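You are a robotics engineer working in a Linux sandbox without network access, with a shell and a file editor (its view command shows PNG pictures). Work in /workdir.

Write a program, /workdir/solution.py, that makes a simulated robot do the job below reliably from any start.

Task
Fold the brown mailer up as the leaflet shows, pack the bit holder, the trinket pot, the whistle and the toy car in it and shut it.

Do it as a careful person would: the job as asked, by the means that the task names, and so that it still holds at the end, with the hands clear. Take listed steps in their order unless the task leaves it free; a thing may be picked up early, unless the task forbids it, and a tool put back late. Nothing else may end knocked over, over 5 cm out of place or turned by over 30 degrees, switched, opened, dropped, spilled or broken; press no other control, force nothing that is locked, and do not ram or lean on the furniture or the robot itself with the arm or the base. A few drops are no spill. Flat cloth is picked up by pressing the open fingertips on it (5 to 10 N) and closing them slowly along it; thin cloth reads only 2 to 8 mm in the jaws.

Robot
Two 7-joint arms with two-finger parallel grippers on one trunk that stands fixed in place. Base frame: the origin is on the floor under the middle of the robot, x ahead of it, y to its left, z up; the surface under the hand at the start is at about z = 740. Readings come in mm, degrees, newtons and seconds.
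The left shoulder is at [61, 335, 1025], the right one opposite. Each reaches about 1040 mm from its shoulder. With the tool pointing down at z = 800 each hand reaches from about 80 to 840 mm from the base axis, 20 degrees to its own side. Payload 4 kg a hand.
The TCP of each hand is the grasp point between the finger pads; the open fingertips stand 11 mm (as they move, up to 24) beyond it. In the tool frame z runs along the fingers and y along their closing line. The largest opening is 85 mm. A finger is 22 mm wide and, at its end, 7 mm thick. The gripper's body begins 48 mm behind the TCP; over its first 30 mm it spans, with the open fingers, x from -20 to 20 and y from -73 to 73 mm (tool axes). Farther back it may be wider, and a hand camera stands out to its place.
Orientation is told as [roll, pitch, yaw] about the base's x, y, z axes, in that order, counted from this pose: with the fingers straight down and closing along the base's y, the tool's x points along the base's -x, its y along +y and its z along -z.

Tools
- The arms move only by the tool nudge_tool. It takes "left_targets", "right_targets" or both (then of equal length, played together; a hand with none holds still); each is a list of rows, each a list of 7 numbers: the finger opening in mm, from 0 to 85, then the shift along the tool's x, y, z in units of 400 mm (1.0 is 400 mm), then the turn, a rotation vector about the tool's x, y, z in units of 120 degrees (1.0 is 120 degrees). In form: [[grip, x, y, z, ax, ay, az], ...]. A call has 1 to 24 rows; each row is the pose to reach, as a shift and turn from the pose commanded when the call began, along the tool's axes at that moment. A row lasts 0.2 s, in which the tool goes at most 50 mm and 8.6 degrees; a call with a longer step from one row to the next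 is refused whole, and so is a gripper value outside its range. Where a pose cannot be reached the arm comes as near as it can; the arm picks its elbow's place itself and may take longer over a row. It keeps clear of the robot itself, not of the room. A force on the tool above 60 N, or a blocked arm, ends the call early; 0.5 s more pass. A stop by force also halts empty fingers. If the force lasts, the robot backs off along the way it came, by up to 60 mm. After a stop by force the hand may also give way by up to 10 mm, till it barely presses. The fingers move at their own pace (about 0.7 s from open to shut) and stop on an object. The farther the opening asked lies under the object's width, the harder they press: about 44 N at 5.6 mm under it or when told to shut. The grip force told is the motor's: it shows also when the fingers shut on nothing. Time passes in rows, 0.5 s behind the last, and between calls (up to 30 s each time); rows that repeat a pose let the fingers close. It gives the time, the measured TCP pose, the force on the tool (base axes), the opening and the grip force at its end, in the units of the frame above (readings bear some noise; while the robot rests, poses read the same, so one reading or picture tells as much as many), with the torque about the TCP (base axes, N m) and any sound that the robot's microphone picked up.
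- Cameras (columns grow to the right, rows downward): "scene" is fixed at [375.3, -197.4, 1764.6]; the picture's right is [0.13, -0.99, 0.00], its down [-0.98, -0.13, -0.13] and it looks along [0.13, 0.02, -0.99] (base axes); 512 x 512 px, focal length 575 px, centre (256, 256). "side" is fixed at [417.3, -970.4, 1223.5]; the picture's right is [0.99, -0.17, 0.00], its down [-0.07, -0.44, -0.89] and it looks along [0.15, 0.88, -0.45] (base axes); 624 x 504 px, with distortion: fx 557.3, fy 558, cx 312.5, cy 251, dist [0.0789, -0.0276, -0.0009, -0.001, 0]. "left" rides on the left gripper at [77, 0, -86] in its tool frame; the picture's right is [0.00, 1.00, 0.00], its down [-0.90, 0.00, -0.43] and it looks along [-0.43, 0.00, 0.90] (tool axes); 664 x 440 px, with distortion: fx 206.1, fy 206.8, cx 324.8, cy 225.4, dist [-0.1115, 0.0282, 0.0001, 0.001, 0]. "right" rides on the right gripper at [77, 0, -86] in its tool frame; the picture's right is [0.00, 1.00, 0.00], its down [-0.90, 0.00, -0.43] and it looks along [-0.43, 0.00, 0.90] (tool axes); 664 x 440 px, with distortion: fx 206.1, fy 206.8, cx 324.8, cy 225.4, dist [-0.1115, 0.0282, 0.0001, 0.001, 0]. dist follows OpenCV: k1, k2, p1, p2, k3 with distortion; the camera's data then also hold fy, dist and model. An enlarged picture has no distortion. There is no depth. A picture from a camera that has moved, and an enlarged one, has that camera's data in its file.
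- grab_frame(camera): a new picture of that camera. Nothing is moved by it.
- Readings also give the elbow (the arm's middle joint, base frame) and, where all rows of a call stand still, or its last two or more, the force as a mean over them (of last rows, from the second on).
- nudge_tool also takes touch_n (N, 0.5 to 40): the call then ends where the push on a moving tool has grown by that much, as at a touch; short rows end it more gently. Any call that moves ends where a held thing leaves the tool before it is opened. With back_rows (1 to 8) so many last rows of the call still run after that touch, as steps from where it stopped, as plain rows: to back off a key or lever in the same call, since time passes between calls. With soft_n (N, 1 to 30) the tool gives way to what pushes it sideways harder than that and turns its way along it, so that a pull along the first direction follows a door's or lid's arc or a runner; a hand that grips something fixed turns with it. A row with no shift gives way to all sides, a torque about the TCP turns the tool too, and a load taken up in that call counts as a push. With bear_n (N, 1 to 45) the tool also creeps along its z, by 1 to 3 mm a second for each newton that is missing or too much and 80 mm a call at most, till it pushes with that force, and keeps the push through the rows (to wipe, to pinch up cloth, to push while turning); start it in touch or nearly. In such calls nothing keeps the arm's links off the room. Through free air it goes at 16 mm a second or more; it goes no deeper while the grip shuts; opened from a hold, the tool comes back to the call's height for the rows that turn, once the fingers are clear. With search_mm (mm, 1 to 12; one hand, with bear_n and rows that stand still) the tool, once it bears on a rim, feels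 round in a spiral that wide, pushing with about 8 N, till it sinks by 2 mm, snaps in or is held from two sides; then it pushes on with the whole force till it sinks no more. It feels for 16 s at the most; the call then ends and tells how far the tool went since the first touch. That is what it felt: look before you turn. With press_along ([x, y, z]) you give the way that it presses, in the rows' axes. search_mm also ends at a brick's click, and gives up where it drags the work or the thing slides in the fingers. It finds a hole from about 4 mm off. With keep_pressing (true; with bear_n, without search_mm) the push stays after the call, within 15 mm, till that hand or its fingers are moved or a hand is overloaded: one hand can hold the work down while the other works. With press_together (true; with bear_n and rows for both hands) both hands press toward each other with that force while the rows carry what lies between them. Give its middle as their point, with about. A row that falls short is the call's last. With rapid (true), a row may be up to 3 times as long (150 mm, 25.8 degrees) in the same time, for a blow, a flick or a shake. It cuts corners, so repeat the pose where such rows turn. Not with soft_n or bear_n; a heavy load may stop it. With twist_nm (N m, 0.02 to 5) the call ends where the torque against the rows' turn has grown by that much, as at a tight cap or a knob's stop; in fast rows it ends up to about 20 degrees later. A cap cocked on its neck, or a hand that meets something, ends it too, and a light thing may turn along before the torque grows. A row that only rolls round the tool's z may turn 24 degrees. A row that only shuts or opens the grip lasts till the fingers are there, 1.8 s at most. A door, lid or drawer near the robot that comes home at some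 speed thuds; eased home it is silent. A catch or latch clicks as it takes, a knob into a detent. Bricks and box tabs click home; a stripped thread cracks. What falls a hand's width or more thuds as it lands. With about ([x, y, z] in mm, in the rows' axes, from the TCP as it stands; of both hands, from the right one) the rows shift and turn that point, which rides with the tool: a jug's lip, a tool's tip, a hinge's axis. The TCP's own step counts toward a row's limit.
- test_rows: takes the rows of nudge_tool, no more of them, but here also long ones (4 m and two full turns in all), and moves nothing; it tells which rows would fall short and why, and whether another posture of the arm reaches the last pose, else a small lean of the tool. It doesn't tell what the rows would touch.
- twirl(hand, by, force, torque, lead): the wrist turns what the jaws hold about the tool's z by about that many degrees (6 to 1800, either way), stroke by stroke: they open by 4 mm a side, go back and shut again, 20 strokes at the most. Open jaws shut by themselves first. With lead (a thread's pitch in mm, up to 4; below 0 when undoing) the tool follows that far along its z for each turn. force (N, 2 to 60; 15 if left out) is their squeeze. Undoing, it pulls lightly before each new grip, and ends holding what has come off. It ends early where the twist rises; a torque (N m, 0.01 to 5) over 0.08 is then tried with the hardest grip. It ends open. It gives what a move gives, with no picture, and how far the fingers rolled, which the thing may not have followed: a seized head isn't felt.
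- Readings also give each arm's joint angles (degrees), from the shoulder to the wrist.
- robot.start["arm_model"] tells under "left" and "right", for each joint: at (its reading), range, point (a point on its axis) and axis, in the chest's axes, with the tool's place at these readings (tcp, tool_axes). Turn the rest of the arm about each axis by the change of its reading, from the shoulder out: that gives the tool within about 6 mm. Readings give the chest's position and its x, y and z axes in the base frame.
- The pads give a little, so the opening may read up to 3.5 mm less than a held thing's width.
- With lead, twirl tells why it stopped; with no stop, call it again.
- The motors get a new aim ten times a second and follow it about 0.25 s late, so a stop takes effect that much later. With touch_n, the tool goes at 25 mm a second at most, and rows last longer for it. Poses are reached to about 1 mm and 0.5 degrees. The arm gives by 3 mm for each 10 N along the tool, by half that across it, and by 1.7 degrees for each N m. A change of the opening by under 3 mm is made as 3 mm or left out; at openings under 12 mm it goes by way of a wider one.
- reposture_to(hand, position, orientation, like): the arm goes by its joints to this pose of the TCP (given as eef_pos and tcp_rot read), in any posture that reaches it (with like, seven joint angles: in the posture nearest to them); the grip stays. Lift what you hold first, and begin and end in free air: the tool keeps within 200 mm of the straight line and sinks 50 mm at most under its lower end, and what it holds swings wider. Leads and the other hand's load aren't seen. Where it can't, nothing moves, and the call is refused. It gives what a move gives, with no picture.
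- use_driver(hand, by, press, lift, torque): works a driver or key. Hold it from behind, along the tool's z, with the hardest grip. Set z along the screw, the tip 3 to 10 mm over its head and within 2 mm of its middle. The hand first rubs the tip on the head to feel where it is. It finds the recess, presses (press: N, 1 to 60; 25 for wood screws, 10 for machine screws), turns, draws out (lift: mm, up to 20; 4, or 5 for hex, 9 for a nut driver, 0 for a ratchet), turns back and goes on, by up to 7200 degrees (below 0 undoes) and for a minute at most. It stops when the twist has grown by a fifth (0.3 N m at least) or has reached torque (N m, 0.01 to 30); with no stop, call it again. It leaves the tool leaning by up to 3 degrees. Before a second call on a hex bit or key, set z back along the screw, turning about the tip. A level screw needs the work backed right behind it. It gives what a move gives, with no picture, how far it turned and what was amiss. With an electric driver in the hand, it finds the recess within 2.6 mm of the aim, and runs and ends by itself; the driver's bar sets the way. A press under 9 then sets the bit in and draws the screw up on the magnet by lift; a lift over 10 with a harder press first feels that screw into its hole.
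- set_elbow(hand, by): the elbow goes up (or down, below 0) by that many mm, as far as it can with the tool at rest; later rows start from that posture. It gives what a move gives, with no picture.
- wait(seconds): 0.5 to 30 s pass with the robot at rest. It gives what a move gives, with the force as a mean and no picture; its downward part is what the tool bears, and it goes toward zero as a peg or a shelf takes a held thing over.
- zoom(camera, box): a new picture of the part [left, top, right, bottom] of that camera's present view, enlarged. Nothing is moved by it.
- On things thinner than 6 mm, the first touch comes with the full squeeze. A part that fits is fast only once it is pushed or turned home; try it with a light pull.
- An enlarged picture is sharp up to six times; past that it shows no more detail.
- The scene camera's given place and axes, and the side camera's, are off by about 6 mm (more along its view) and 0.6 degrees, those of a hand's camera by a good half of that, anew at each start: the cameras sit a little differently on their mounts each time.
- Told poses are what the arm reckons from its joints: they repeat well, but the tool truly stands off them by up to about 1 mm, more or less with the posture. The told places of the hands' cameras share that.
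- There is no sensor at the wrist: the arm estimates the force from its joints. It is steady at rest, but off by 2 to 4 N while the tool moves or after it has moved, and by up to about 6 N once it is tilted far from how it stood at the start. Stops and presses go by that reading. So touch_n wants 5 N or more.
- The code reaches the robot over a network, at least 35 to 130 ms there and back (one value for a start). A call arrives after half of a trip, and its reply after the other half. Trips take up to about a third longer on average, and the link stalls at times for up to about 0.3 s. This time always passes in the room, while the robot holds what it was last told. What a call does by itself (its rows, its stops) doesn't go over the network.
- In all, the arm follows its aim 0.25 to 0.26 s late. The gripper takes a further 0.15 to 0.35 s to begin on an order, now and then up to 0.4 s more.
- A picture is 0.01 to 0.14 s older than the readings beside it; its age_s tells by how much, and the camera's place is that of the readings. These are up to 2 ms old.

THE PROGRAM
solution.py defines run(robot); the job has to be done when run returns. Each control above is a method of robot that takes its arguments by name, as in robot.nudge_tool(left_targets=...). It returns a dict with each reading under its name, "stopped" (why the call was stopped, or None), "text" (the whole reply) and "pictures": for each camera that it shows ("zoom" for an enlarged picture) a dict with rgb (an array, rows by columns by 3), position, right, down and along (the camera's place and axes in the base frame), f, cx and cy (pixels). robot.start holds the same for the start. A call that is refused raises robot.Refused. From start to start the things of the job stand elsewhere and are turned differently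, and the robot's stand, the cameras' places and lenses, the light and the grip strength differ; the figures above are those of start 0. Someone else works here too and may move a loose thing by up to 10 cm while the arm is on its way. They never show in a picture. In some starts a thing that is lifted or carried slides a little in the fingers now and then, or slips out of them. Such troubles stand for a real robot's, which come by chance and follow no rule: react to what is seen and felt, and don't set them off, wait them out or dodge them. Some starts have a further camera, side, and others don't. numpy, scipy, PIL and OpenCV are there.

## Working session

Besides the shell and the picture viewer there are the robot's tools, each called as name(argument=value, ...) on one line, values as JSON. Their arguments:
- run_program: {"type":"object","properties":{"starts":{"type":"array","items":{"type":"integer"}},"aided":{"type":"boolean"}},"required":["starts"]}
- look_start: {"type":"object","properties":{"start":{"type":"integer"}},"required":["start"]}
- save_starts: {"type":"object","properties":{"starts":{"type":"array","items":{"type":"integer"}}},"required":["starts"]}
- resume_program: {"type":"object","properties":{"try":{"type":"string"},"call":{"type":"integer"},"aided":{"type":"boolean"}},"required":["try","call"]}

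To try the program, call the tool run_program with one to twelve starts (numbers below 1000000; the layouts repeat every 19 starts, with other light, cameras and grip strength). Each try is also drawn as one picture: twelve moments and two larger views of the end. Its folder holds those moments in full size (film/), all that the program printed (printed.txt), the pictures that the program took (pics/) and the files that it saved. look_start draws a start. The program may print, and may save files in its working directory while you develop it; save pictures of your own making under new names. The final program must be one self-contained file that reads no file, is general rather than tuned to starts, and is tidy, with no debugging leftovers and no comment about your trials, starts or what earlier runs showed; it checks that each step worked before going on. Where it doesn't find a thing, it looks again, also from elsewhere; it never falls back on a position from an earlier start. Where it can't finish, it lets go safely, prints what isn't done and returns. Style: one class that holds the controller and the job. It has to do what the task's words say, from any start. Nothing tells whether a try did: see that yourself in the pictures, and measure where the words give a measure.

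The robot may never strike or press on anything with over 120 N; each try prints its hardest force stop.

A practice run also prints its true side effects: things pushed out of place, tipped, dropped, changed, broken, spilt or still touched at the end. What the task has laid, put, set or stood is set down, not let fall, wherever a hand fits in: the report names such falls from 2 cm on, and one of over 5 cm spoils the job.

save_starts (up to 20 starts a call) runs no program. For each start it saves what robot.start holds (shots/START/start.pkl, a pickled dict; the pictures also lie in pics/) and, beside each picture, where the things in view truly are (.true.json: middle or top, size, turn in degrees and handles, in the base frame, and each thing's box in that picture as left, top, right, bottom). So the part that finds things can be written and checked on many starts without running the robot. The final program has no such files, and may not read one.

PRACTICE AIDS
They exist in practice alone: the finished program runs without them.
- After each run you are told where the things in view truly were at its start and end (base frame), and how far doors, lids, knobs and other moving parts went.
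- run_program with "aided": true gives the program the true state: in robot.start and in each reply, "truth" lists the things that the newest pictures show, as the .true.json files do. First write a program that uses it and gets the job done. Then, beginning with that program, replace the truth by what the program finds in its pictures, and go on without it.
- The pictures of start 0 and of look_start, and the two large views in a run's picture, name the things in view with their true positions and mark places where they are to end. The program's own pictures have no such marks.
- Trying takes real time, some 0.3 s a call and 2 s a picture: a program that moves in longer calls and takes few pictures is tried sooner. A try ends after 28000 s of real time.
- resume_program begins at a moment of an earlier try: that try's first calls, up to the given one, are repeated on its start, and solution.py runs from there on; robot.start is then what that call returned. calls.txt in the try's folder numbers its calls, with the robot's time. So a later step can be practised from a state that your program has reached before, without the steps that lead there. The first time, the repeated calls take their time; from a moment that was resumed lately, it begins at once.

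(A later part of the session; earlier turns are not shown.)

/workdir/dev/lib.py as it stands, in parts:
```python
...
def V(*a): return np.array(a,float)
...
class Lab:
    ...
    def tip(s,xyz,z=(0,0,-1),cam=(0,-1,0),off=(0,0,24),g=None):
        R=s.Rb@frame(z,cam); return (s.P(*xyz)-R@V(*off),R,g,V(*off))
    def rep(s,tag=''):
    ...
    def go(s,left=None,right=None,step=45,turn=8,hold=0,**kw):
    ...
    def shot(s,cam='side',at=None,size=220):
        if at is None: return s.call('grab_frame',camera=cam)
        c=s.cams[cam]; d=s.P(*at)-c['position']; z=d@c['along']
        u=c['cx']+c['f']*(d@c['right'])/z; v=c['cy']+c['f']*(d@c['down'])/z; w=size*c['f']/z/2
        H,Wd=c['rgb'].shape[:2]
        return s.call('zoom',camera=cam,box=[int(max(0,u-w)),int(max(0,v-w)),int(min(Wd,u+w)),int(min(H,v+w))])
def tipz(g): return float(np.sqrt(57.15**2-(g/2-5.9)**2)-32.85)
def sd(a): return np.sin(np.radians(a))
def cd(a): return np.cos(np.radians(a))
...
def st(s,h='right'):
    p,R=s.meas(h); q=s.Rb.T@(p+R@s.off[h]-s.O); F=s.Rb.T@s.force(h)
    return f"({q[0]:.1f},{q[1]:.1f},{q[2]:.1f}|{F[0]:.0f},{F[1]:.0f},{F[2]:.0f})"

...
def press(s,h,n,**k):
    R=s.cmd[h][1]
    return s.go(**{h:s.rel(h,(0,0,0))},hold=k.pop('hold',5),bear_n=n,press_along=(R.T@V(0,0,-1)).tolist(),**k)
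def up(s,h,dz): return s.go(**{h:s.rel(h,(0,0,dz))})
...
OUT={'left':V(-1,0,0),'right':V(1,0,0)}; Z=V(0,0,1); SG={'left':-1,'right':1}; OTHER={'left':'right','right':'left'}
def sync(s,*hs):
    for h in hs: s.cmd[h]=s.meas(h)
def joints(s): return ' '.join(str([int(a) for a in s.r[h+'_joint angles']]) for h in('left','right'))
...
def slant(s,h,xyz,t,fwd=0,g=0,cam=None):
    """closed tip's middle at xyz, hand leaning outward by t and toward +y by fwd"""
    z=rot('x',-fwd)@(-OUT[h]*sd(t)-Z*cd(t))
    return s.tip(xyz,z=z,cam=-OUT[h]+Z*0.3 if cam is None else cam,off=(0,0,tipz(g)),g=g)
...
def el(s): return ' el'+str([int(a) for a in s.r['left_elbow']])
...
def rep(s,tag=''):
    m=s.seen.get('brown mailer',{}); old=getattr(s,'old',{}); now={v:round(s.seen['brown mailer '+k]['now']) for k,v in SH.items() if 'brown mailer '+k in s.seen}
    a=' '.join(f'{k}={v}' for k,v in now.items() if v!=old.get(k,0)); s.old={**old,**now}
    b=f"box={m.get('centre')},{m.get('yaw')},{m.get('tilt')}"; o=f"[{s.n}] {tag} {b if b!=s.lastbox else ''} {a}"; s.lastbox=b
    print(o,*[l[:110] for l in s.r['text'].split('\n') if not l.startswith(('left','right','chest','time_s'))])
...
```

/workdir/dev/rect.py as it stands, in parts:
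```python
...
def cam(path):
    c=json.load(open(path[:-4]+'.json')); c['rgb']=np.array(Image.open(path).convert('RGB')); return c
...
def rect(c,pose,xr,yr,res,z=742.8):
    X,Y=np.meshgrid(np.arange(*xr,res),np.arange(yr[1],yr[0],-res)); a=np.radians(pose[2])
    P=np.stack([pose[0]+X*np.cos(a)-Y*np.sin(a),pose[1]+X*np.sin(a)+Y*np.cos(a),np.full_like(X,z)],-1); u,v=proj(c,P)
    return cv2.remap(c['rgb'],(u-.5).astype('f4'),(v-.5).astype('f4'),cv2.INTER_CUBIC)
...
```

```bash
cd /workdir; sed -n 420,560p dev/lib.py; for f in e10 e11 e12; do echo "--- $f"; cat dev/$f.py; done
```

```text
def lock(s,h):
    S=lambda z:slant(s,h,(SG[h]*94,-4,z),8,-5)
    s.go(**{h:S(85)},hold=1); sync(s,h)
    for z in(62,57,52,48): s.go(**{h:S(z)},hold=1); s.rep('lock'+st(s,h))
    up(s,h,60); s.rep('off')
def edge(s,h,x,z,t,y=0,fw=0):
    return s.tip((SG[h]*x,y,z),z=rot('x',-fw)@(-OUT[h]*sd(t)-Z*cd(t)),cam=-OUT[h],off=(11,0,tipz(0)),g=0)
def raise_side(s,h):
    o=OTHER[h]; T=lambda x,z,t=-2:edge(s,h,x,z,t)
    hold2(s,o,-SG[h]*40,0,20,n=30,hi=110,**{h:T(225,110)}); print(joints(s),el(s))
    s.go(**{h:T(225,8)}); sync(s,h); s.go(**{h:[T(225,-2.5),T(209.5,-2),T(209.5,-1),T(209.5,0)]},step=5); log='edge'+st(s,h)
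    s.go(**{h:[T(156.2+r*cd(a),(r+2)*sd(a)) for a,r in((8,53.5),(16,53.5),(24,53.5),(32,53.5),(40,53.5),(48,53),(56,53),(64,53))]}); s.rep(log+' lifted'+st(s,h))
    s.go(**{h:[T(195,48),T(215,40,10),T(222,18,30)]}); s.rep('free')
    s.go(**{h:[T(x,z,30) for x,z in((195,18),(180,24),(170,36),(155,56))]},step=10); s.rep('under'+st(s,h)); print(joints(s),el(s))
    s.go(**{h:[T(*a) for a in((135,72,25),(115,81,20),(90,83,15),(70,78,10),(55,72,10))]},step=12); s.rep('raised'+st(s,h)); s.call('wait',seconds=3); print(joints(s),el(s))
    s.go(**{h:[T(x,z,10) for x,z in((90,92),(130,92),(175,95),(195,130))]}); s.rep('open')
def roll(s,h,fw=10):
    def S(x,z,g): return s.tip((SG[h]*(x+g/2),-4,z),z=V(0,sd(fw),-cd(fw)),cam=BACK,off=(0,0,tipz(g)),g=g)
    w=lambda:f' {s.r[h+"_width"]} {s.r[h+"_gripper_force"]}'+st(s,h)
    s.go(**{h:[S(165,80,76),S(150,77,76)]},hold=1)
    s.go(**{h:[S(x,z,76) for x,z in((124,77),(92,76),(70,70),(57,60),(54,49))]},step=12); s.rep('over'+w()); print(joints(s),el(s))
    s.go(**{h:[S(54.5,48,g) for g in(70,64,58,52,48)]+[S(x,z,102-x) for x,z in((57,42),(60,34),(65,23),(70,12))]},step=4,hold=1); s.rep('low'+w())
    pinch(s,h,(5,))
def pinch(s,h,gs=(9,5),z=10.5,fw=10):
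    def S(x,z,g): return s.tip((SG[h]*(x+g/2),-4,z),z=V(0,sd(fw),-cd(fw)),cam=BACK,off=(0,0,tipz(g)),g=g)
    w=lambda:f' {s.r[h+"_width"]} {s.r[h+"_gripper_force"]}'+st(s,h)
    s.go(**{h:[S(x,z,100-x) for x,z in((72,22),(75,26),(78,28),(81,27),(84,26))]},step=1.5,hold=2); s.rep('pinch'+w())
    for x,z in((86,23),(88,20),(89.5,17),(91,14),(92.5,11),(94,8)): s.go(**{h:S(x,z,16)},step=0.8); s.rep(f'sweep'+w())
    s.go(**{h:S(82,8,36)},hold=2); up(s,h,75); s.rep('rolled')
def pinch(s,h,gs=(9,5),z=10.5,fw=10):
    def S(x,z,g): return s.tip((SG[h]*(x+g/2),-4,z),z=V(0,sd(fw),-cd(fw)),cam=BACK,off=(0,0,tipz(g)),g=g)
    w=lambda:f' {s.r[h+"_width"]} {s.r[h+"_gripper_force"]}'+st(s,h)
    s.go(**{h:[S(x,z,100-x) for x,z in((73,11),(76,11),(79,11),(82,11),(85,11),(88,11))]},step=1,hold=2); s.rep('pinch'+w())
    for x,z in((89,10),(90,9),(91,8),(92,7),(93,6),(94,5)): s.go(**{h:S(x,z,12)},step=0.5); s.rep(f'sweep'+w())
    s.go(**{h:S(75,10,40)},hold=3); s.rep('open'); up(s,h,75); s.rep('rolled')
def pinch(s,h,gs=(5,),z=12,fw=10):
    def S(x,z,g): return s.tip((SG[h]*(x+g/2),-4,z),z=V(0,sd(fw),-cd(fw)),cam=BACK,off=(0,0,tipz(g)),g=g)
    w=lambda:f' {s.r[h+"_width"]} {s.r[h+"_gripper_force"]}'+st(s,h)
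    s.go(**{h:[S(x,z,100-x) for x in(73,76,79,82,85,88)]},step=1,hold=2); s.rep('pinch'+w())
    for g in gs: s.go(**{h:S(95-g/2,z,g)},hold=4); s.rep(f'g{g}'+w())
    for dz in(5,8,11,14,17): s.go(**{h:S(95-g/2,z-dz,g)},hold=1); s.rep(f'down'+w())
    s.go(**{h:S(95-g/2,z-6,g)}); s.go(**{h:S(75,z-5,40)},hold=3); s.rep('open'); up(s,h,75); s.rep('rolled')
def call(s,name,**k):
    s.n+=1; r=s.take(getattr(s.robot,name)(**k))
    for l in r['text'].split('\n'):
        if l.startswith('heard'): print('   ',s.n,l)
    return r
Lab.call=call
def ridge(s,h):
    S=lambda x,z,t:slant(s,h,(SG[h]*x,-4,z),t,-5)
    s.go(**{h:[S(215,130,20),S(215,50,35)]},hold=1); sync(s,h)
    s.go(**{h:[S(180,42,35),S(155,44,35),S(137,57,35),S(117,65,35),S(99,68,35)]},step=12,turn=5); s.rep('up'+st(s,h)+st(s,OTHER[h]))
    s.go(**{h:[S(98,66,25),S(97,62,12),S(96,57,8),S(94,52,8),S(93,48,8)]},step=12,turn=5); s.rep('ridge'+st(s,h)); print(joints(s),el(s))
    s.call('wait',seconds=2); s.go(**{h:[S(95,62,8),S(102,70,8),S(130,75,8),S(170,80,8)]},step=15); s.rep('off')
H0=V(0,65.4,59.3)
def wing(s,h,lam=78,r=30,up_=32):
    sg=SG[h]; u=V(0,cd(lam),sd(lam)); n=V(0,-sd(lam),cd(lam))
    def E(a,gap=0):
        fw=-20*np.clip((a-50)/80,0,1); d=OUT[h]*cd(a)+n*sd(a); m=OUT[h]*sd(a)-n*cd(a)
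        R=s.Rb.T@slant(s,h,H0,40,fw)[1]; sup=11*abs(m@R[:,0])+7*abs(m@R[:,1])
        return slant(s,h,H0+OUT[h]*87.5+u*(up_+a/8)+r*d+m*(1.4+gap+sup),40,fw)
    a=E(0,25); s.go(**{h:[(a[0]+s.D(sg*70,0,60),*a[1:]),(a[0]+s.D(sg*40,0,10),*a[1:]),a]}); sync(s,h); print(joints(s),el(s))
    for A in((0,10,20,30),(40,50,60),(70,80,90),(100,110,120,132)): s.go(**{h:[E(a) for a in A]}); s.rep(f'wing {A[-1]}'+st(s,h))
    print(joints(s),el(s)); s.call('wait',seconds=5)
    s.go(**{h:[E(a) for a in np.linspace(132,60,7)]+[E(60,15),E(60,50)]}); s.rep('set')
def tuck(s,h,x=30):
    def G(lam,lean,g,r=22):
        a=90+lean; t=V(0,cd(a),sd(a)); p=H0+119.6*V(0,cd(lam),sd(lam))+t*r+OUT[h]*x
        return s.tip(p,z=-t,cam=-OUT[h],off=(0,0,tipz(0)),g=g)
    s.go(**{h:[G(80,0,70,100)]}); sync(s,h); print(joints(s),el(s)); s.go(**{h:G(80,0,70)}); s.go(**{h:G(80,0,0)},hold=3); s.rep(f'grip {s.r[h+"_width"]}'+st(s,h)); s.carry=1
    for a in((60,10),(40,22),(28,32),(18,40)): s.go(**{h:G(*a,0)},step=20,turn=5); s.rep(f'{a}'+st(s,h))
    print(joints(s),el(s)); s.call('wait',seconds=4); s.go(**{h:[G(30,30,0),G(50,20,0),G(60,25,0)]},step=20); s.rep('back'+st(s,h))
    s.go(**{h:G(60,25,40)},hold=2); s.carry=0; s.go(**{h:G(60,25,40,90)}); s.rep('set')
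def wing(s,h,lam=78,r=30,up_=32):
    sg=SG[h]; u=V(0,cd(lam),sd(lam)); n=V(0,-sd(lam),cd(lam))
    def E(a,gap=0):
        fw=-20*np.clip((a-50)/80,0,1); d=OUT[h]*cd(a)+n*sd(a); m=OUT[h]*sd(a)-n*cd(a)
        R=s.Rb.T@slant(s,h,H0,40,fw)[1]; sup=11*abs(m@R[:,0])+7*abs(m@R[:,1])
        return slant(s,h,H0+OUT[h]*87.5+u*(up_+a/8)+r*d+m*(1.4+gap+sup),40,fw)
    a=E(0,20); s.go(**{h:[(a[0]+s.D(sg*80,0,40),*a[1:]),(a[0]+s.D(sg*40,0,10),*a[1:]),a]}); sync(s,h); print(joints(s),el(s))
    s.go(**{h:[E(a) for a in np.linspace(0,132,14)]}); s.rep(f'wing'+st(s,h))
    print(joints(s),el(s)); s.call('wait',seconds=5)
    s.go(**{h:[E(a) for a in np.linspace(132,60,7)]+[E(60,15),E(60,50)]}); s.rep('set')
def inbox(s,h,n=25):
    s.go(**{h:[slant(s,h,(SG[h]*170,-50,130),20),slant(s,h,(SG[h]*60,-50,130),20),slant(s,h,(SG[h]*10,-20,100),20)]}); hold2(s,h,SG[h]*10,-5,20,n=n,hi=60)
def outbox(s,h):
    s.go(**{h:[slant(s,h,(SG[h]*10,-5,60),20),slant(s,h,(SG[h]*10,-20,100),20),slant(s,h,(SG[h]*60,-50,130),20),slant(s,h,(SG[h]*200,-50,150),20)]}); sync(s,h)
def ridgehold(s,h,n=25):
    S=lambda x,z:slant(s,h,(SG[h]*x,-10,z),25,0,cam=OUT[h])
    s.go(**{h:slant(s,h,(SG[h]*200,-30,150),10,cam=BACK)}); s.go(**{h:[S(170,130),S(110,100)]}); sync(s,h); s.go(**{h:S(100,68)},step=15); press(s,h,n,keep_pressing=True); s.rep('ridgehold'+st(s,h)); print(joints(s),el(s))
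def shut(s,h,x=28):
    H=V(0,63,59.4)+OUT[h]*x; u=lambda a:V(0,cd(a),sd(a))
    def G(Q,lean,g): return s.tip(Q-u(lean)*g/2,z=-u(90+lean),cam=-OUT[h],off=(0,0,tipz(g)),g=g)
    def A(lam,g=85,s_=95):
        Q=H+s_*u(lam)+1.4*u(lam-90) if lam>=90 else H+119.6*u(lam)+V(0,1.4,-24.6)
        return G(Q,0,g)
    def B(lam,phi):
        Q=H+95*u(lam)+1.4*u(lam-90); T=H+119.6*u(lam)+33*u(lam+phi)+1.4*u(lam+phi-90); d=Q-T
        return G(Q,np.degrees(np.arctan2(d[2],d[1])),np.linalg.norm(d))
    s.go(**{h:G(H+V(0,90,180),0,85)}); sync(s,h); print(joints(s),el(s)); s.go(**{h:G(H+V(0,90,75),0,85)})
    for L in((55,65,75,90),(100,110,120),(130,140),(145,150)): s.go(**{h:[A(a) for a in L]},step=15); s.rep(f'lam {L[-1]}'+st(s,h))
    s.go(**{h:A(150,54)},hold=3); s.rep('touch'+st(s,h))
    for L in(((150,60),(150,70),(150,80)),((150,90),(150,103)),((155,103),(160,102))): s.go(**{h:[B(*a) for a in L]},step=5,turn=3,hold=2); s.rep(f'{L[-1]} {s.r[h+"_width"]}'+st(s,h))
    s.shot('side',(0,0,80),300)
    Q=lambda lam:H+95*u(lam)+1.4*u(lam-90)
    s.go(**{h:[G(Q(162),35,46),G(Q(164),20,46),G(Q(166),0,46)]},step=6,turn=4); s.rep('in'+st(s,h))
    s.go(**{h:[G(Q(172),0,46),G(Q(177),0,46)]},step=6); s.rep('down'+st(s,h)); up(s,h,50); s.rep('up')
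    s.go(**{h:slant(s,h,(SG[h]*x,-45,90),0)},hold=2); s.go(**{h:slant(s,h,(SG[h]*x,-45,68),0)},step=8); press(s,h,15); s.rep('pressed'+st(s,h)); up(s,h,80); s.rep('up')
def wing(s,h,lam=76,top=160):
    sg=SG[h]; u=V(0,cd(lam),sd(lam)); n=V(0,-sd(lam),cd(lam))
    def E(a,gap=0):
        fw=-np.interp(a,[50,150],[0,25]); t=np.interp(a,[50,150],[38,25]); d=OUT[h]*cd(a)+n*sd(a); m=OUT[h]*sd(a)-n*cd(a); r=np.interp(a,[90,140],[30,36])
        R=s.Rb.T@slant(s,h,H0,t,fw)[1]; sup=11*abs(m@R[:,0])+7*abs(m@R[:,1])
        return slant(s,h,H0+OUT[h]*87.5+u*np.interp(a,[0,130],[32,48])+r*d+m*(1.4+gap+sup),t,fw)
    a=E(0,20); s.go(**{h:[(a[0]+s.D(sg*80,0,40),*a[1:]),(a[0]+s.D(sg*40,0,10),*a[1:]),a]}); sync(s,h); print(joints(s),el(s))
    s.go(**{h:[E(a) for a in np.linspace(0,130,14)]}); s.rep(f'wing'+st(s,h))
    for a in range(140,top+1,10): s.go(**{h:E(a)}); s.rep(f'wing {a}'+st(s,h))
    print(joints(s),el(s)); s.call('wait',seconds=3)
    s.go(**{h:[E(a) for a in np.linspace(top,80,8)]+[E(80,15),E(80,50)]}); s.rep('set')
def shut(s,h,x=28,first=True):
    H=V(0,61.4,59.4)+OUT[h]*x; u=lambda a:V(0,cd(a),sd(a))
    def G(Q,lean,g): return s.tip(Q-u(lean)*g/2,z=-u(90+lean),cam=-OUT[h],off=(0,0,tipz(g)),g=g)
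    Q=lambda lam:H+95*u(lam)+1.4*u(lam-90)
    def A(lam,g=85): return G(Q(lam) if lam>=90 else H+119.6*u(lam)+V(0,1.4,-20),0,g)
    def B(lam,phi):
        d=Q(lam)-(H+119.6*u(lam)+28*u(lam+phi)+1.4*u(lam+phi-90))
        return G(Q(lam),np.degrees(np.arctan2(d[2],d[1])),np.linalg.norm(d))
    if first:
        s.go(**{h:G(H+V(0,90,180),0,85)}); sync(s,h); print(joints(s),el(s)); s.go(**{h:G(H+V(0,90,80),0,85)})
        s.go(**{h:[A(a) for a in (55,65,75,90,100,110,120,130,140,150)]},step=15); s.rep(f'lam'+st(s,h))
    s.go(**{h:A(150,50)},hold=3); s.rep('touch'+st(s,h))
    for L in(((150,60),(150,70),(150,80)),((150,90),(150,103),(150,116)),((155,116),(159,115)),((163,112),)): s.go(**{h:[B(*a) for a in L]},step=5,turn=4,hold=2); s.rep(f'{L[-1]} {s.r[h+"_width"]}'+st(s,h))
    s.shot('side',(0,0,80),300); print(joints(s),el(s))
    s.go(**{h:[G(Q(164),35,38),G(Q(165),20,38),G(Q(167),0,38)]},step=6,turn=4); s.rep('in'+st(s,h))
    s.go(**{h:[G(Q(172),0,38),G(Q(177),0,38)]},step=6); s.rep('down'+st(s,h)); s.go(**{h:G(Q(184),0,38)},step=4); s.rep('down'+st(s,h)); up(s,h,50); s.rep('up')
    s.go(**{h:slant(s,h,(SG[h]*x,-48,110),0)},hold=2); s.go(**{h:slant(s,h,(SG[h]*x,-48,66),0)},step=8); press(s,h,20); s.rep('pressed'+st(s,h)); up(s,h,80); s.rep('up')
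--- e10
def run(robot):
    s=Lab(robot); s.box(); s.cams=robot.start['pictures']; s.show=''
    park(s); backwall(s); letgo(s,'left'); s.go(right=s.rel('right',(40,-60,60))); s.go(right=standby(s,'right',-40,z=150,x=230))
    shift(s,'left',520,-170,(-30,-15)); frontwall(s); s.box()
    s.go(right=slant(s,'right',(190,-70,130),15,cam=V(-.5,-1,0)))
    ear(s,'right',-1); ear(s,'right',1); letgo(s,'left',110); s.box()
    s.go(left=slant(s,'left',(-190,-70,130),15,cam=V(.5,-1,0)),right=slant(s,'right',(100,0,130),25))
    hold2(s,'right',30,0,25,n=25,hi=90); ear(s,'left',-1); ear(s,'left',1); letgo(s,'right',110); s.rep('ears done'); s.shot('scene',(0,30,60),450)
--- e11
def run(robot):
    s=Lab(robot); s.shot('scene'); s.box(); s.cams=s.call('grab_frame',camera='side')['pictures']; s.show=''
    repose(s,'left',slant(s,'left',(-200,0,150),0),70)
    raise_side(s,'left'); letgo(s,'right',130); s.go(right=slant(s,'right',(200,0,150),0)); s.shot('scene'); s.box()
    raise_side(s,'right'); letgo(s,'left',130); s.go(left=slant(s,'left',(-195,0,130),20)); s.shot('scene'); s.box()
    earpress(s,'right'); ridge(s,'left'); roll(s,'left'); lock(s,'left'); letgo(s,'right',70); s.go(right=slant(s,'right',(195,0,150),10)); s.shot('right'); s.box()
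    hold2(s,'left',-94,-4,8,-5,n=20,hi=100,z=60); ridge(s,'right'); roll(s,'right'); lock(s,'right'); letgo(s,'left'); s.rep('free'); s.shot('side',(0,0,60),360)
--- e12
def run(robot):
    s=Lab(robot); setbox(s,527,-172.5,-83); s.show=''; s.cams=s.call('grab_frame',camera='side')['pictures']
    shut(s,'right',first=False); letgo(s,'left'); s.call('wait',seconds=10); s.rep('end'); s.shot('side',(0,0,60),300)
```

```bash
cd /workdir; cat dev/fk.py dev/fake.py dev/rect.py dev/mont.py dev/top.py; ls runs | tail -5; cat runs/066_start11/printed.txt | cut -c1-260
```

```text
import pickle,numpy as np
from scipy.spatial.transform import Rotation as Rot
M=pickle.load(open('/workdir/shots/11/start.pkl','rb'))['arm_model']
def fk(h,q):
    m=M[h]; R=np.eye(3); t=np.zeros(3); pts=[]; ax=[]
    for p,a,q0,qi in zip(m['point'],m['axis'],m['at'],q):
        p=np.array(p); a=np.array(a); pts.append(R@p+t+[0,0,1025]); ax.append(R@a)
        Ri=Rot.from_rotvec(a*np.radians(qi-q0)).as_matrix(); t=R@(p-Ri@p)+t; R=R@Ri
    return np.array(pts),np.array(ax),R@np.array(m['tcp'])+t+[0,0,1025],R@np.array(m['tool_axes']).T
if __name__=='__main__':
    for h,q in(('left',[-7,54,-25,86,-38,41,110]),('left',[-9,43,-22,98,-45,43,116]),('right',[-59,72,-50,128,-4,10,128]),('left',[4,62,-40,84,16,28,53]),('left',[45,52,35,66,-32,68,-10])):
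        p,a,t,R=fk(h,q); print(h,'elbow',p[3].round(),'wrist',p[5].round(),'tcp',t.round(),R[:,2].round(2))
def ik(h,p,R,q0,iters=60):
    q=np.array(q0,float)
    for _ in range(iters):
        P,A,t,Q=fk(h,q); e=np.r_[(p-t)/1000,Rot.from_matrix(R@Q.T).as_rotvec()]
        if np.abs(e).max()<1e-5: break
        J=np.vstack([np.cross(A,(t-P)/1000).T,A.T]); d=J.T@np.linalg.solve(J@J.T+1e-6*np.eye(6),e)
        q+=np.degrees(d*min(1,0.1/np.abs(d).max()))
    return q
def swivel(h,q,deg):
    P,A,p,R=fk(h,q); q=np.array(q,float)
    for _ in range(int(abs(deg))):
        P,A,t,Q=fk(h,q); J=np.vstack([np.cross(A,(t-P)/1000).T,A.T]); n=np.linalg.svd(J)[2][-1]
        v=np.cross(A[:3],P[3]-P[:3]).T@n[:3]; u=P[5]-P[1]; u/=np.linalg.norm(u); r=np.cross(u,P[3]-P[1])
        q=ik(h,p,R,q+n*np.sign(deg)*(r@r)/(v@r))
    return q
"""kinematic stand-in: min-norm IK only, to check reach and elbow places offline"""
import sys,json,pickle,numpy as np
sys.path.insert(0,'/workdir/dev')
from fk import *
R0=np.diag([-1.,1,-1])
class Fake:
    class Refused(Exception): pass
    def __init__(s,k,truth=None):
        s.start=pickle.load(open(f'/workdir/shots/{k}/start.pkl','rb')); s.t=0; s.n=0; s.log=[]
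        T={}
        for c in('scene','side','left','right'): T.update({x['name']:x for x in json.load(open(f'/workdir/shots/{k}/pics/000_{c}.true.json'))['things']})
        s.truth=list(T.values()); s.start['truth']=s.truth
        s.q={h:np.array(s.start[h+'_joint angles'],float) for h in('left','right')}; s.g={h:85 for h in s.q}
    def reply(s,text=''):
        r={'stopped':None,'text':text,'time_s':round(s.t,1),'pictures':{},'truth':s.truth}; s.n+=1
        for h,q in s.q.items():
            P,A,t,R=fk(h,q); r.update({h+'_eef_pos':t.tolist(),h+'_tcp_rot':Rot.from_matrix(R@R0).as_euler('xyz',degrees=True).tolist(),h+'_contact_force':[0,0,0],h+'_width':s.g[h],h+'_joint angles':q.tolist(),h+'_elbow':P[3].round().tolist()})
        return r
    def check(s,h,p):
        P,A,t,R=fk(h,s.q[h]); rg=np.array(M[h]['range']); q=s.q[h]; s.log.append((s.n,h,q.copy(),P))
        if np.linalg.norm(t-p)>2 or (q<rg[:,0]+3).any() or (q>rg[:,1]-3).any(): return f'{h} out of reach {q.round()}'
        return ''
    def nudge_tool(s,left_targets=None,right_targets=None,**k):
        text=''
        for h,rows in(('left',left_targets),('right',right_targets)):
            if rows is None: continue
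            _,_,p,R=fk(h,s.q[h])
            for r in rows:
                t=p+R@np.array(r[1:4])*400; s.q[h]=ik(h,t,R@Rot.from_rotvec(np.radians(np.array(r[4:])*120)).as_matrix(),s.q[h]); s.g[h]=r[0]; text=text or s.check(h,t)
            n=len(rows)
        s.t+=0.2*n+0.6
        return s.reply(text)
    def reposture_to(s,hand,position,orientation,like):
        p=np.array(position); R=Rot.from_euler('xyz',orientation,degrees=True).as_matrix()@R0; q=ik(hand,p,R,like,200)
        for _ in range(30): q=ik(hand,p,R,q+0.3*(np.array(like)-q))
        s.q[hand]=q; s.t+=4; return s.reply(s.check(hand,p))
    def wait(s,seconds): s.t+=seconds; return s.reply()
    def zoom(s,**k): return s.reply()
    def grab_frame(s,**k): return s.reply()
if __name__=='__main__':
    g={}; exec(open('/workdir/solution.py').read(),g); f=Fake(int(sys.argv[1]))
    try: g['run'](f)
    finally:
        L=[(P[3][1],n,P[3].round()) for n,h,q,P in f.log if h=='left' and P[3][0]>200]
        if L: print('left elbow max',max(L,key=lambda x:x[0])[1:])
        print('time',f.t,'calls',f.n)
import json,sys,numpy as np,cv2
from PIL import Image
def cam(path):
    c=json.load(open(path[:-4]+'.json')); c['rgb']=np.array(Image.open(path).convert('RGB')); return c
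def proj(c,P):
    d=np.asarray(P,float)-np.array(c['position']); w=d@c['along']; x=d@c['right']/w; y=d@c['down']/w
    if c.get('dist') is not None:
        k1,k2,p1,p2,k3=c['dist']; r=x*x+y*y; g=1+r*(k1+r*(k2+r*k3)); x,y=x*g+2*p1*x*y+p2*(r+2*x*x),y*g+p1*(r+2*y*y)+2*p2*x*y
    return c['cx']+c['f']*x,c['cy']+c.get('fy',c['f'])*y
def rect(c,pose,xr,yr,res,z=742.8):
    X,Y=np.meshgrid(np.arange(*xr,res),np.arange(yr[1],yr[0],-res)); a=np.radians(pose[2])
    P=np.stack([pose[0]+X*np.cos(a)-Y*np.sin(a),pose[1]+X*np.sin(a)+Y*np.cos(a),np.full_like(X,z)],-1); u,v=proj(c,P)
    return cv2.remap(c['rgb'],(u-.5).astype('f4'),(v-.5).astype('f4'),cv2.INTER_CUBIC)
if __name__=='__main__':
    c=cam('runs/002_start5/pics/007_zoom.png'); print({k:v for k,v in c.items() if k!='rgb'})
    m=[t for t in json.load(open('shots/5/pics/000_scene.true.json'))['things'] if t['name']=='brown mailer'][0]; print(m)
    im=rect(c,(*m['centre'][:2],m['yaw']),(-240.,240),(-140,310),1/3).astype(float); im=np.clip((im-im.mean((0,1)))*2.5+140,0,255).astype('u1').copy()
    for x in range(-240,240,20):
        for y in range(-140,310,20): cv2.circle(im,((x+240)*3,(310-y)*3),1+(x%100==0 and y%100==0)*2,(0,0,255),-1)
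    Image.fromarray(im).save('pics/m.png')
import sys,glob
from PIL import Image,ImageDraw
d=sorted(glob.glob('/workdir/runs/*'))[-1] if sys.argv[1]=='last' else sorted(glob.glob('/workdir/runs/'+sys.argv[1]+'*'))[-1]
pat=sys.argv[2] if len(sys.argv)>2 else ''
sz=int(sys.argv[3]) if len(sys.argv)>3 else 400
fs=[f for f in sorted(glob.glob(d+'/pics/*.png')) if not f.split('/')[-1].startswith('000') and pat in f.split('/')[-1]]
if len(sys.argv)>4: fs=eval('fs['+sys.argv[4]+']')
nc=min(len(fs),max(1,1600//sz)); nr=(len(fs)+nc-1)//nc
ims=[Image.open(f) for f in fs]; h=max(int(i.height*sz/max(i.size)) for i in ims)
W=Image.new('RGB',(sz*nc,h*nr))
for i,(f,im) in enumerate(zip(fs,ims)):
    k=sz/max(im.size); im=im.resize((int(im.width*k),int(im.height*k)),Image.LANCZOS); ImageDraw.Draw(im).text((2,2),f.split('/')[-1][:-4],fill='yellow'); W.paste(im,((i%nc)*sz,(i//nc)*h))
W.save('/workdir/pics/m.png'); print(d,len(fs))
import json,sys,glob,numpy as np,cv2
from PIL import Image
def topview(path,z=740,x0=150,x1=1000,y0=-750,y1=450,res=3):
    c=json.load(open(path[:-4]+'.json')); im=np.array(Image.open(path).convert('RGB'))
    X,Y=np.meshgrid(np.arange(x1,x0,-res),np.arange(y1,y0,-res),indexing='ij')
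    d=np.stack([X,Y,np.full_like(X,z)],-1)-np.array(c['position'])
    w=d@c['along']; u=c['cx']+c['f']*(d@c['right'])/w; v=c['cy']+c['f']*(d@c['down'])/w
    return cv2.remap(im,u.astype('f4'),v.astype('f4'),cv2.INTER_LINEAR)
if __name__=='__main__':
    T=[]
    for k in range(19):
        t=topview(f'shots/{k}/pics/000_scene.png').copy()
        for x in range(200,1000,100): cv2.line(t,(0,(1000-x)//3),(6,(1000-x)//3),(255,0,0))
        cv2.line(t,(150,270),(150,283),(255,0,0)); cv2.putText(t,str(k),(10,20),0,0.7,(255,255,0),2); T.append(t)
    T.append(T[0]*0)
    Image.fromarray(np.vstack([np.hstack(T[i*4:i*4+4]) for i in range(5)])).save('pics/all.png')
062_start11
063_start11
064_start11
065_start11
066_start11
[2] touch(27.8,-44.7,107.6|1,3,2) box=[526.0, -173.0, 741.0],-83.0,0 F=90 LBe=90 LFe=90 lid=57 tuck=64 Lw=90 Rw=88 Lo=90 Lt=83 Li=97
[3] (150, 80) 42.2(28.1,-41.3,103.8|-2,-1,4)  lid=59 tuck=80
[5] (150, 116) 30.7(28.3,-33.1,98.7|2,-3,5) box=[529.0, -173.0, 741.0],-82.0,0 lid=61 tuck=109
[6] (159, 115) 31.7(28.4,-37.3,84.2|-1,-1,3) box=[530.0, -173.0, 741.0],-82.0,0 lid=69 tuck=106
SHORT 7 ['right hand out of reach, approached as far as the arm can: row 1 (row 1: joint 4 at its end (1 is at the shoulder); short by 3.0 mm and 1.0 degrees)']
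```

View /workdir/start0/pics/000_scene.png

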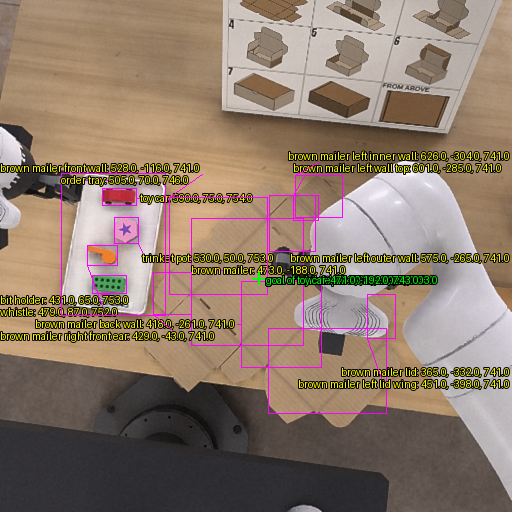

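```bash
cd /workdir; cat >> dev/lib.py <<'EOF'
def shut(s,h,x=28,first=True,lean=20):
    H=V(0,61.4,59.4)+OUT[h]*x; u=lambda a:V(0,cd(a),sd(a))
    def G(Q,lean,g): return s.tip(Q-u(lean)*g/2,z=-u(90+lean),cam=-OUT[h],off=(0,0,tipz(g)),g=g)
    Q=lambda lam,q=95:H+q*u(lam)+1.4*u(lam-90)
    def A(lam,g=85): return G(Q(lam) if lam>=90 else H+119.6*u(lam)+V(0,1.4,-20),0,g)
    def B(lam,phi,t=28,lean=lean):
        T=H+119.6*u(lam)+t*u(lam+phi)+1.4*u(lam+phi-90); n=u(lam-90); g=(Q(lam)-T)@n/(u(lean)@n)
        return G(T+g*u(lean),lean,g)
    if first:
        s.go(**{h:G(H+V(0,90,180),0,85)}); sync(s,h); print(joints(s),el(s)); s.go(**{h:G(H+V(0,90,80),0,85)})
        s.go(**{h:[A(a) for a in (55,65,75,90,100,110,120,130,140,150)]},step=15); s.rep(f'lam'+st(s,h))
    s.go(**{h:A(150,60)},hold=3); s.rep('touch'+st(s,h))
    for L in(((150,60,28,0),(150,70,28,5),(150,80,28,10)),((150,90,28,15),(150,103),(150,116)),((155,116),(159,115)),((163,112,25),)): s.go(**{h:[B(*a) for a in L]},step=5,turn=4,hold=2); s.rep(f'{L[-1]} {s.r[h+"_width"]}'+st(s,h))
    s.shot('side',(0,0,80),300); print(joints(s),el(s))
    s.go(**{h:[G(Q(164,82),15,52),G(Q(165,85),8,52),G(Q(167,88),0,52)]},step=6,turn=4); s.rep('in'+st(s,h))
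    s.go(**{h:[G(Q(172,88),0,52),G(Q(177,88),0,52)]},step=6); s.rep('down'+st(s,h)); s.go(**{h:G(Q(184,88),0,52)},step=4); s.rep('down'+st(s,h)); up(s,h,50); s.rep('up')
    s.go(**{h:slant(s,h,(SG[h]*x,-48,110),0)},hold=2); s.go(**{h:slant(s,h,(SG[h]*x,-48,66),0)},step=8); press(s,h,20); s.rep('pressed'+st(s,h)); up(s,h,80); s.rep('up')
EOF
cat dev/lib.py dev/e12.py > solution.py
```

```text
(no output)
```

resume_program(try="065_start11", call=225, aided=true)

```text
start 11: the program ran to its end; ended at 487 s after 18 calls; force stops 0; side effects: none; picture: runs/067_start11/film.png
truly, at the start (base frame, mm): brown mailer middle [428.0, -128.0, 741.0], turned -88.0 degrees; bit holder middle [482.0, 169.0, 753.0], turned -90.0 degrees; brown mailer inside top [432.0, -128.0, 743.0], turned -88.0 degrees; trinket pot middle [580.0, 148.0, 753.0], turned -83.0 degrees; whistle middle [531.0, 188.0, 752.0], turned -98.0 degrees; toy car middle [641.0, 170.0, 754.0], turned -87.0 degrees; order tray middle [556.0, 170.0, 746.0], turned -93.0 degrees; brown mailer right back ear middle [522.0, -246.0, 741.0], turned to 0.0 degrees (shut 90.0, open 0.0); brown mailer right outer wall middle [433.0, -255.0, 741.0], turned to 0.0 degrees (shut 90.0, open 0.0); brown mailer right wall top middle [435.0, -287.0, 741.0], turned to 0.0 degrees (shut 90.0, open 0.0); brown mailer back wall middle [518.0, -124.0, 741.0], turned to -0.0 degrees (shut 90.0, open 0.0); brown mailer right inner wall middle [436.0, -319.0, 741.0], turned to 0.0 degrees (shut 90.0, open 0.0); brown mailer right lid wing middle [613.0, -228.0, 741.0], turned to 0.0 degrees (shut 90.0, open 0.0); brown mailer left inner wall middle [419.0, 64.0, 741.0], turned to 0.0 degrees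 (shut 90.0, open 0.0); brown mailer lid middle [607.0, -120.0, 741.0], turned to -0.0 degrees (shut 90.0, open 0.0); brown mailer right front ear middle [344.0, -254.0, 741.0], turned to 0.0 degrees (shut 90.0, open 0.0)
truly, at the end (base frame, mm): brown mailer middle [529.0, -173.0, 741.0], turned -82.0 degrees; bit holder middle [482.0, 169.0, 753.0], turned -90.0 degrees; brown mailer inside top [533.0, -172.0, 743.0], turned -82.0 degrees; trinket pot middle [580.0, 148.0, 753.0], turned -83.0 degrees; whistle middle [531.0, 188.0, 752.0], turned -98.0 degrees; toy car middle [641.0, 170.0, 754.0], turned -87.0 degrees; brown mailer left wall top middle [516.0, -79.0, 800.0], turned to 82.6 degrees (shut 90.0, open 0.0); brown mailer lid middle [530.0, -173.0, 797.0], turned to 91.5 degrees (shut 90.0, open 0.0); brown mailer left lid wing middle [518.0, -87.0, 776.0], turned to 90.1 degrees (shut 90.0, open 0.0); brown mailer left inner wall middle [517.0, -82.0, 772.0], turned to 96.6 degrees (shut 90.0, open 0.0); brown mailer left outer wall middle [516.0, -75.0, 771.0], turned to 89.6 degrees (shut 90.0, open 0.0); brown mailer right wall top middle [543.0, -267.0, 800.0], turned to 83.6 degrees (shut 90.0, open 0.0); brown mailer front wall middle [468.0, -182.0, 770.0], turned to 89.2 degrees (shut 90.0, open 0.0); brown mailer tuck flap middle [471.0, -181.0, 769.0], turned to 88.0 degrees (shut 90.0, open 0.0); brown mailer right lid wing middle [542.0, -259.0, 776.0], turned to 89.0 degrees (shut 90.0, open 0.0); brown mailer right front ear middle [508.0, -272.0, 770.0], turned to 89.5 degrees (shut 90.0, open 0.0)
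truly, parts that move: brown mailer right back ear turns from 90 (shut) to 0 (open) degrees: 0 at the start, 0 to 0 on the way, 0 at the end; brown mailer right outer wall turns from 90 (shut) to 0 (open) degrees: 0 at the start, 0 to 89.6 on the way, 89.6 at the end; brown mailer right wall top turns from 90 (shut) to 0 (open) degrees: 0 at the start, 0 to 83.6 on the way, 83.6 at the end; brown mailer back wall turns from 90 (shut) to 0 (open) degrees: -0 at the start, -0 to 91.3 on the way, 90.7 at the end; brown mailer right inner wall turns from 90 (shut) to 0 (open) degrees: 0 at the start, 0 to 0 on the way, 0 at the end; brown mailer right lid wing turns from 90 (shut) to 0 (open) degrees: 0 at the start, 0 to 89 on the way, 89 at the end; brown mailer left inner wall turns from 90 (shut) to 0 (open) degrees: 0 at the start, 0 to 96.7 on the way, 96.6 at the end; brown mailer lid turns from 90 (shut) to 0 (open) degrees: -0 at the start, -0 to 91.5 on the way, 91.5 at the end
[2] touch(27.4,-49.8,107.5|0,3,2) box=[527.0, -173.0, 741.0],-83.0,0 B=91 F=90 lid=58 tuck=64 Lw=90 Rw=88 Lo=90 Lt=83 Li=97 Ro=90 Rt=84
[3] (150, 80, 28, 10) 44.8(27.9,-39.7,102.6|-1,-2,3)  lid=59 tuck=79
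[4] (150, 116) 36.5(28.5,-31.0,97.9|2,-4,2) box=[528.0, -173.0, 741.0],-82.0,0 lid=60 tuck=107
[5] (159, 115) 40.6(28.5,-31.5,82.3|2,-3,5) box=[529.0, -173.0, 741.0],-82.0,0 B=90 lid=68
[6] (163, 112, 25) 41.6(28.4,-33.0,77.7|2,-3,5)  lid=72 tuck=104
[58, 51, 47, 95, -76, 57, -73] [15, 26, -5, 123, 33, 12, 46]  el[238, 52, 1285]
[8] in(28.0,-49.2,81.0|-1,1,2)  RFe=90 lid=75 tuck=101
[9] down(27.7,-52.3,65.4|-1,3,6)  F=89 lid=86 tuck=94 Rw=89
[10] down(27.5,-52.0,56.8|1,2,8)  lid=91 tuck=89
[11] up  
[14] pressed(27.9,-48.0,55.9|0,-4,20)  lid=92 tuck=88
[15] up  B=91
[17] end
```

```bash
cd /workdir; python3 dev/mont.py last zoom 600; ls runs/067_start11/film | head -20
```

```text
/workdir/runs/067_start11 2
00_452s.png
01_452s.png
02_452s.png
03_476s.png
04_476s.png
05_476s.png
06_476s.png
07_476s.png
08_476s.png
09_487s.png
10_487s.png
11_487s.png
```

View /workdir/pics/m.png

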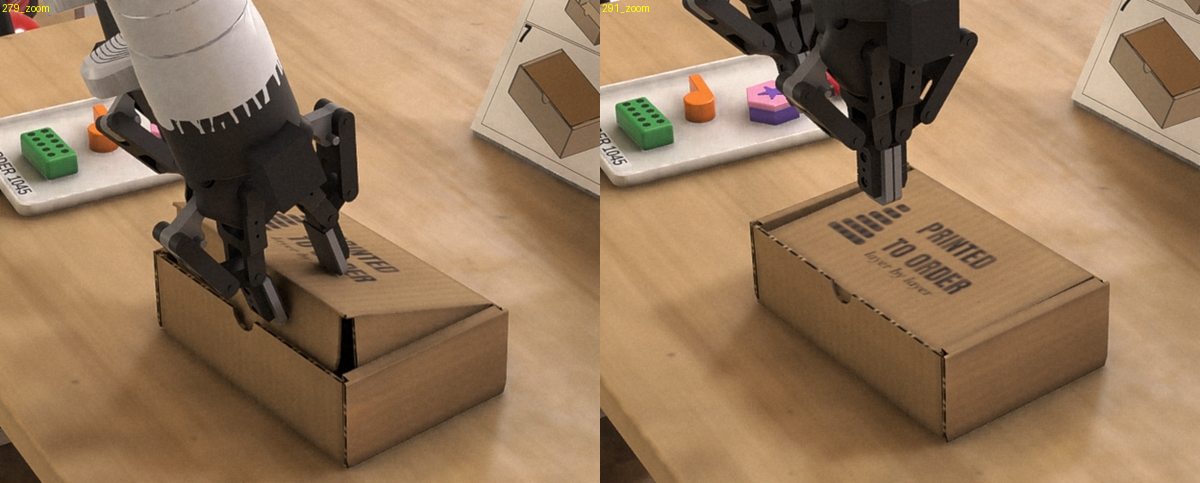

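```bash
cd /workdir; python3 dev/top.py; python3 -c "
from PIL import Image
im=Image.open('pics/all.png'); print(im.size)"
```

```text
(1600, 1420)
```

View /workdir/pics/all.png

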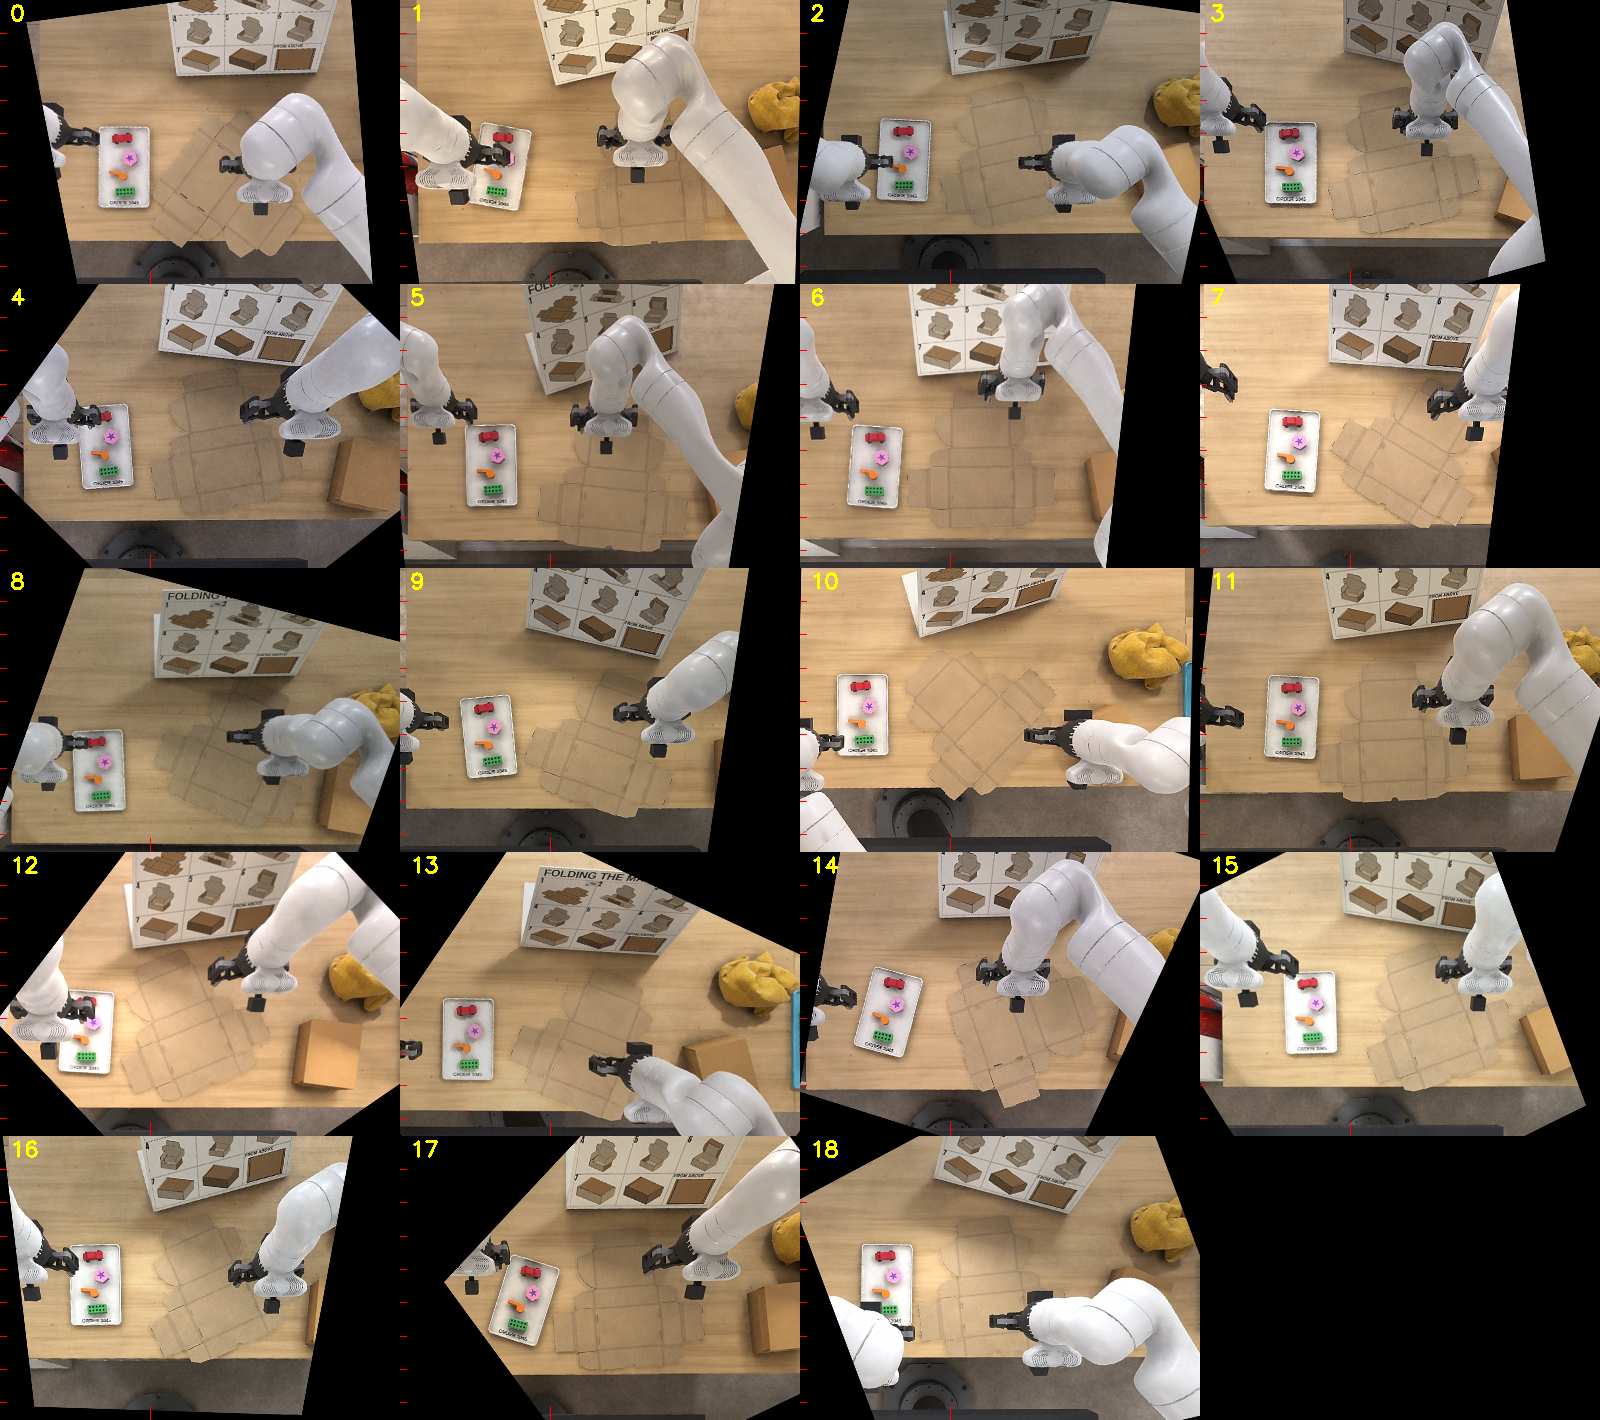

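```bash
cd /workdir; cat > dev/t1.py <<'EOF'
import json,sys,numpy as np,cv2,pickle
sys.path.insert(0,'dev')
from rect import *
T=[]
for k in range(19):
    c=cam(f'shots/{k}/pics/000_left.png'); th={}
    for n in('scene','left','right'): th.update({t['name']:t for t in json.load(open(f'shots/{k}/pics/000_{n}.true.json'))['things']})
    t=th['order tray']; m=th['brown mailer']
    print(k,'tray',t['centre'],t['yaw'],'mailer',m['centre'],m['yaw'],[(int(th[n]['centre'][0]-t['centre'][0]),int(th[n]['centre'][1]-t['centre'][1]),int(th[n]['yaw'])) for n in('bit holder','whistle','trinket pot','toy car') if n in th])
    T.append(rect(c,(*t['centre'][:2],-90),(-110.,110),(-140,140),1,758))
T.append(T[0]*0)
Image.fromarray(np.vstack([np.hstack(T[i*7:i*7+7]+[T[0]*0]*(i==2)) for i in range(3)])).save('pics/m.png')
s=pickle.load(open('shots/3/start.pkl','rb')); print([k for k in s]); print({k:v for k,v in s['pictures']['left'].items() if k!='rgb'}); print(th['whistle'])
EOF
python3 dev/t1.py; cat runs/059*/pics/*zoom.json | head -30 | tr -d ' \n' | cut -c1-700; ls runs/060*/pics
```

```text
0 tray [505.0, 70.0, 746.0] -90.0 mailer [473.0, -188.0, 741.0] 143.0 [(-74, -5, -87), (-26, 17, -95), (25, -20, -80), (85, 5, -84)]
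1 tray [509.0, 134.0, 746.0] -101.0 mailer [398.0, -311.0, 741.0] -85.0 [(-74, 8, -98), (-22, 21, -106), (21, -25, -91), (84, -11, -95)]
2 tray [510.0, 137.0, 746.0] -93.0 mailer [446.0, -197.0, 741.0] -78.0 [(-75, 0, -90), (-25, 18, -98), (23, -21, -83), (85, 1, -87)]
3 tray [505.0, 170.0, 746.0] -90.0 mailer [439.0, -163.0, 741.0] -78.0 [(-74, -5, -87), (-26, 17, -95), (25, -20, -80), (85, 5, -84)]
4 tray [503.0, 137.0, 746.0] -86.0 mailer [440.0, -222.0, 741.0] -80.0 [(-73, -10, -83), (-27, 14, -91), (26, -18, -76), (84, 11, -80)]
5 tray [456.0, 177.0, 746.0] -89.0 mailer [327.0, -186.0, 741.0] -96.0 [(-74, -7, -86), (-26, 16, -94), (25, -20, -79), (85, 7, -83)]
6 tray [447.0, 219.0, 746.0] -94.0 mailer [388.0, -100.0, 741.0] -89.0 [(-74, 0, -91), (-24, 18, -99), (24, -22, -84), (85, -2, -88)]
171_side.json
171_side.png
174_right.json
174_right.png
206_zoom.json
206_zoom.pngTraceback (most recent call last):
  File "/workdir/dev/t1.py", line 8, in <module>
    t=th['order tray']; m=th['brown mailer']
      ~~^^^^^^^^^^^^^^
KeyError: 'order tray'
cat: 'runs/059*/pics/*zoom.json': No such file or directory
```

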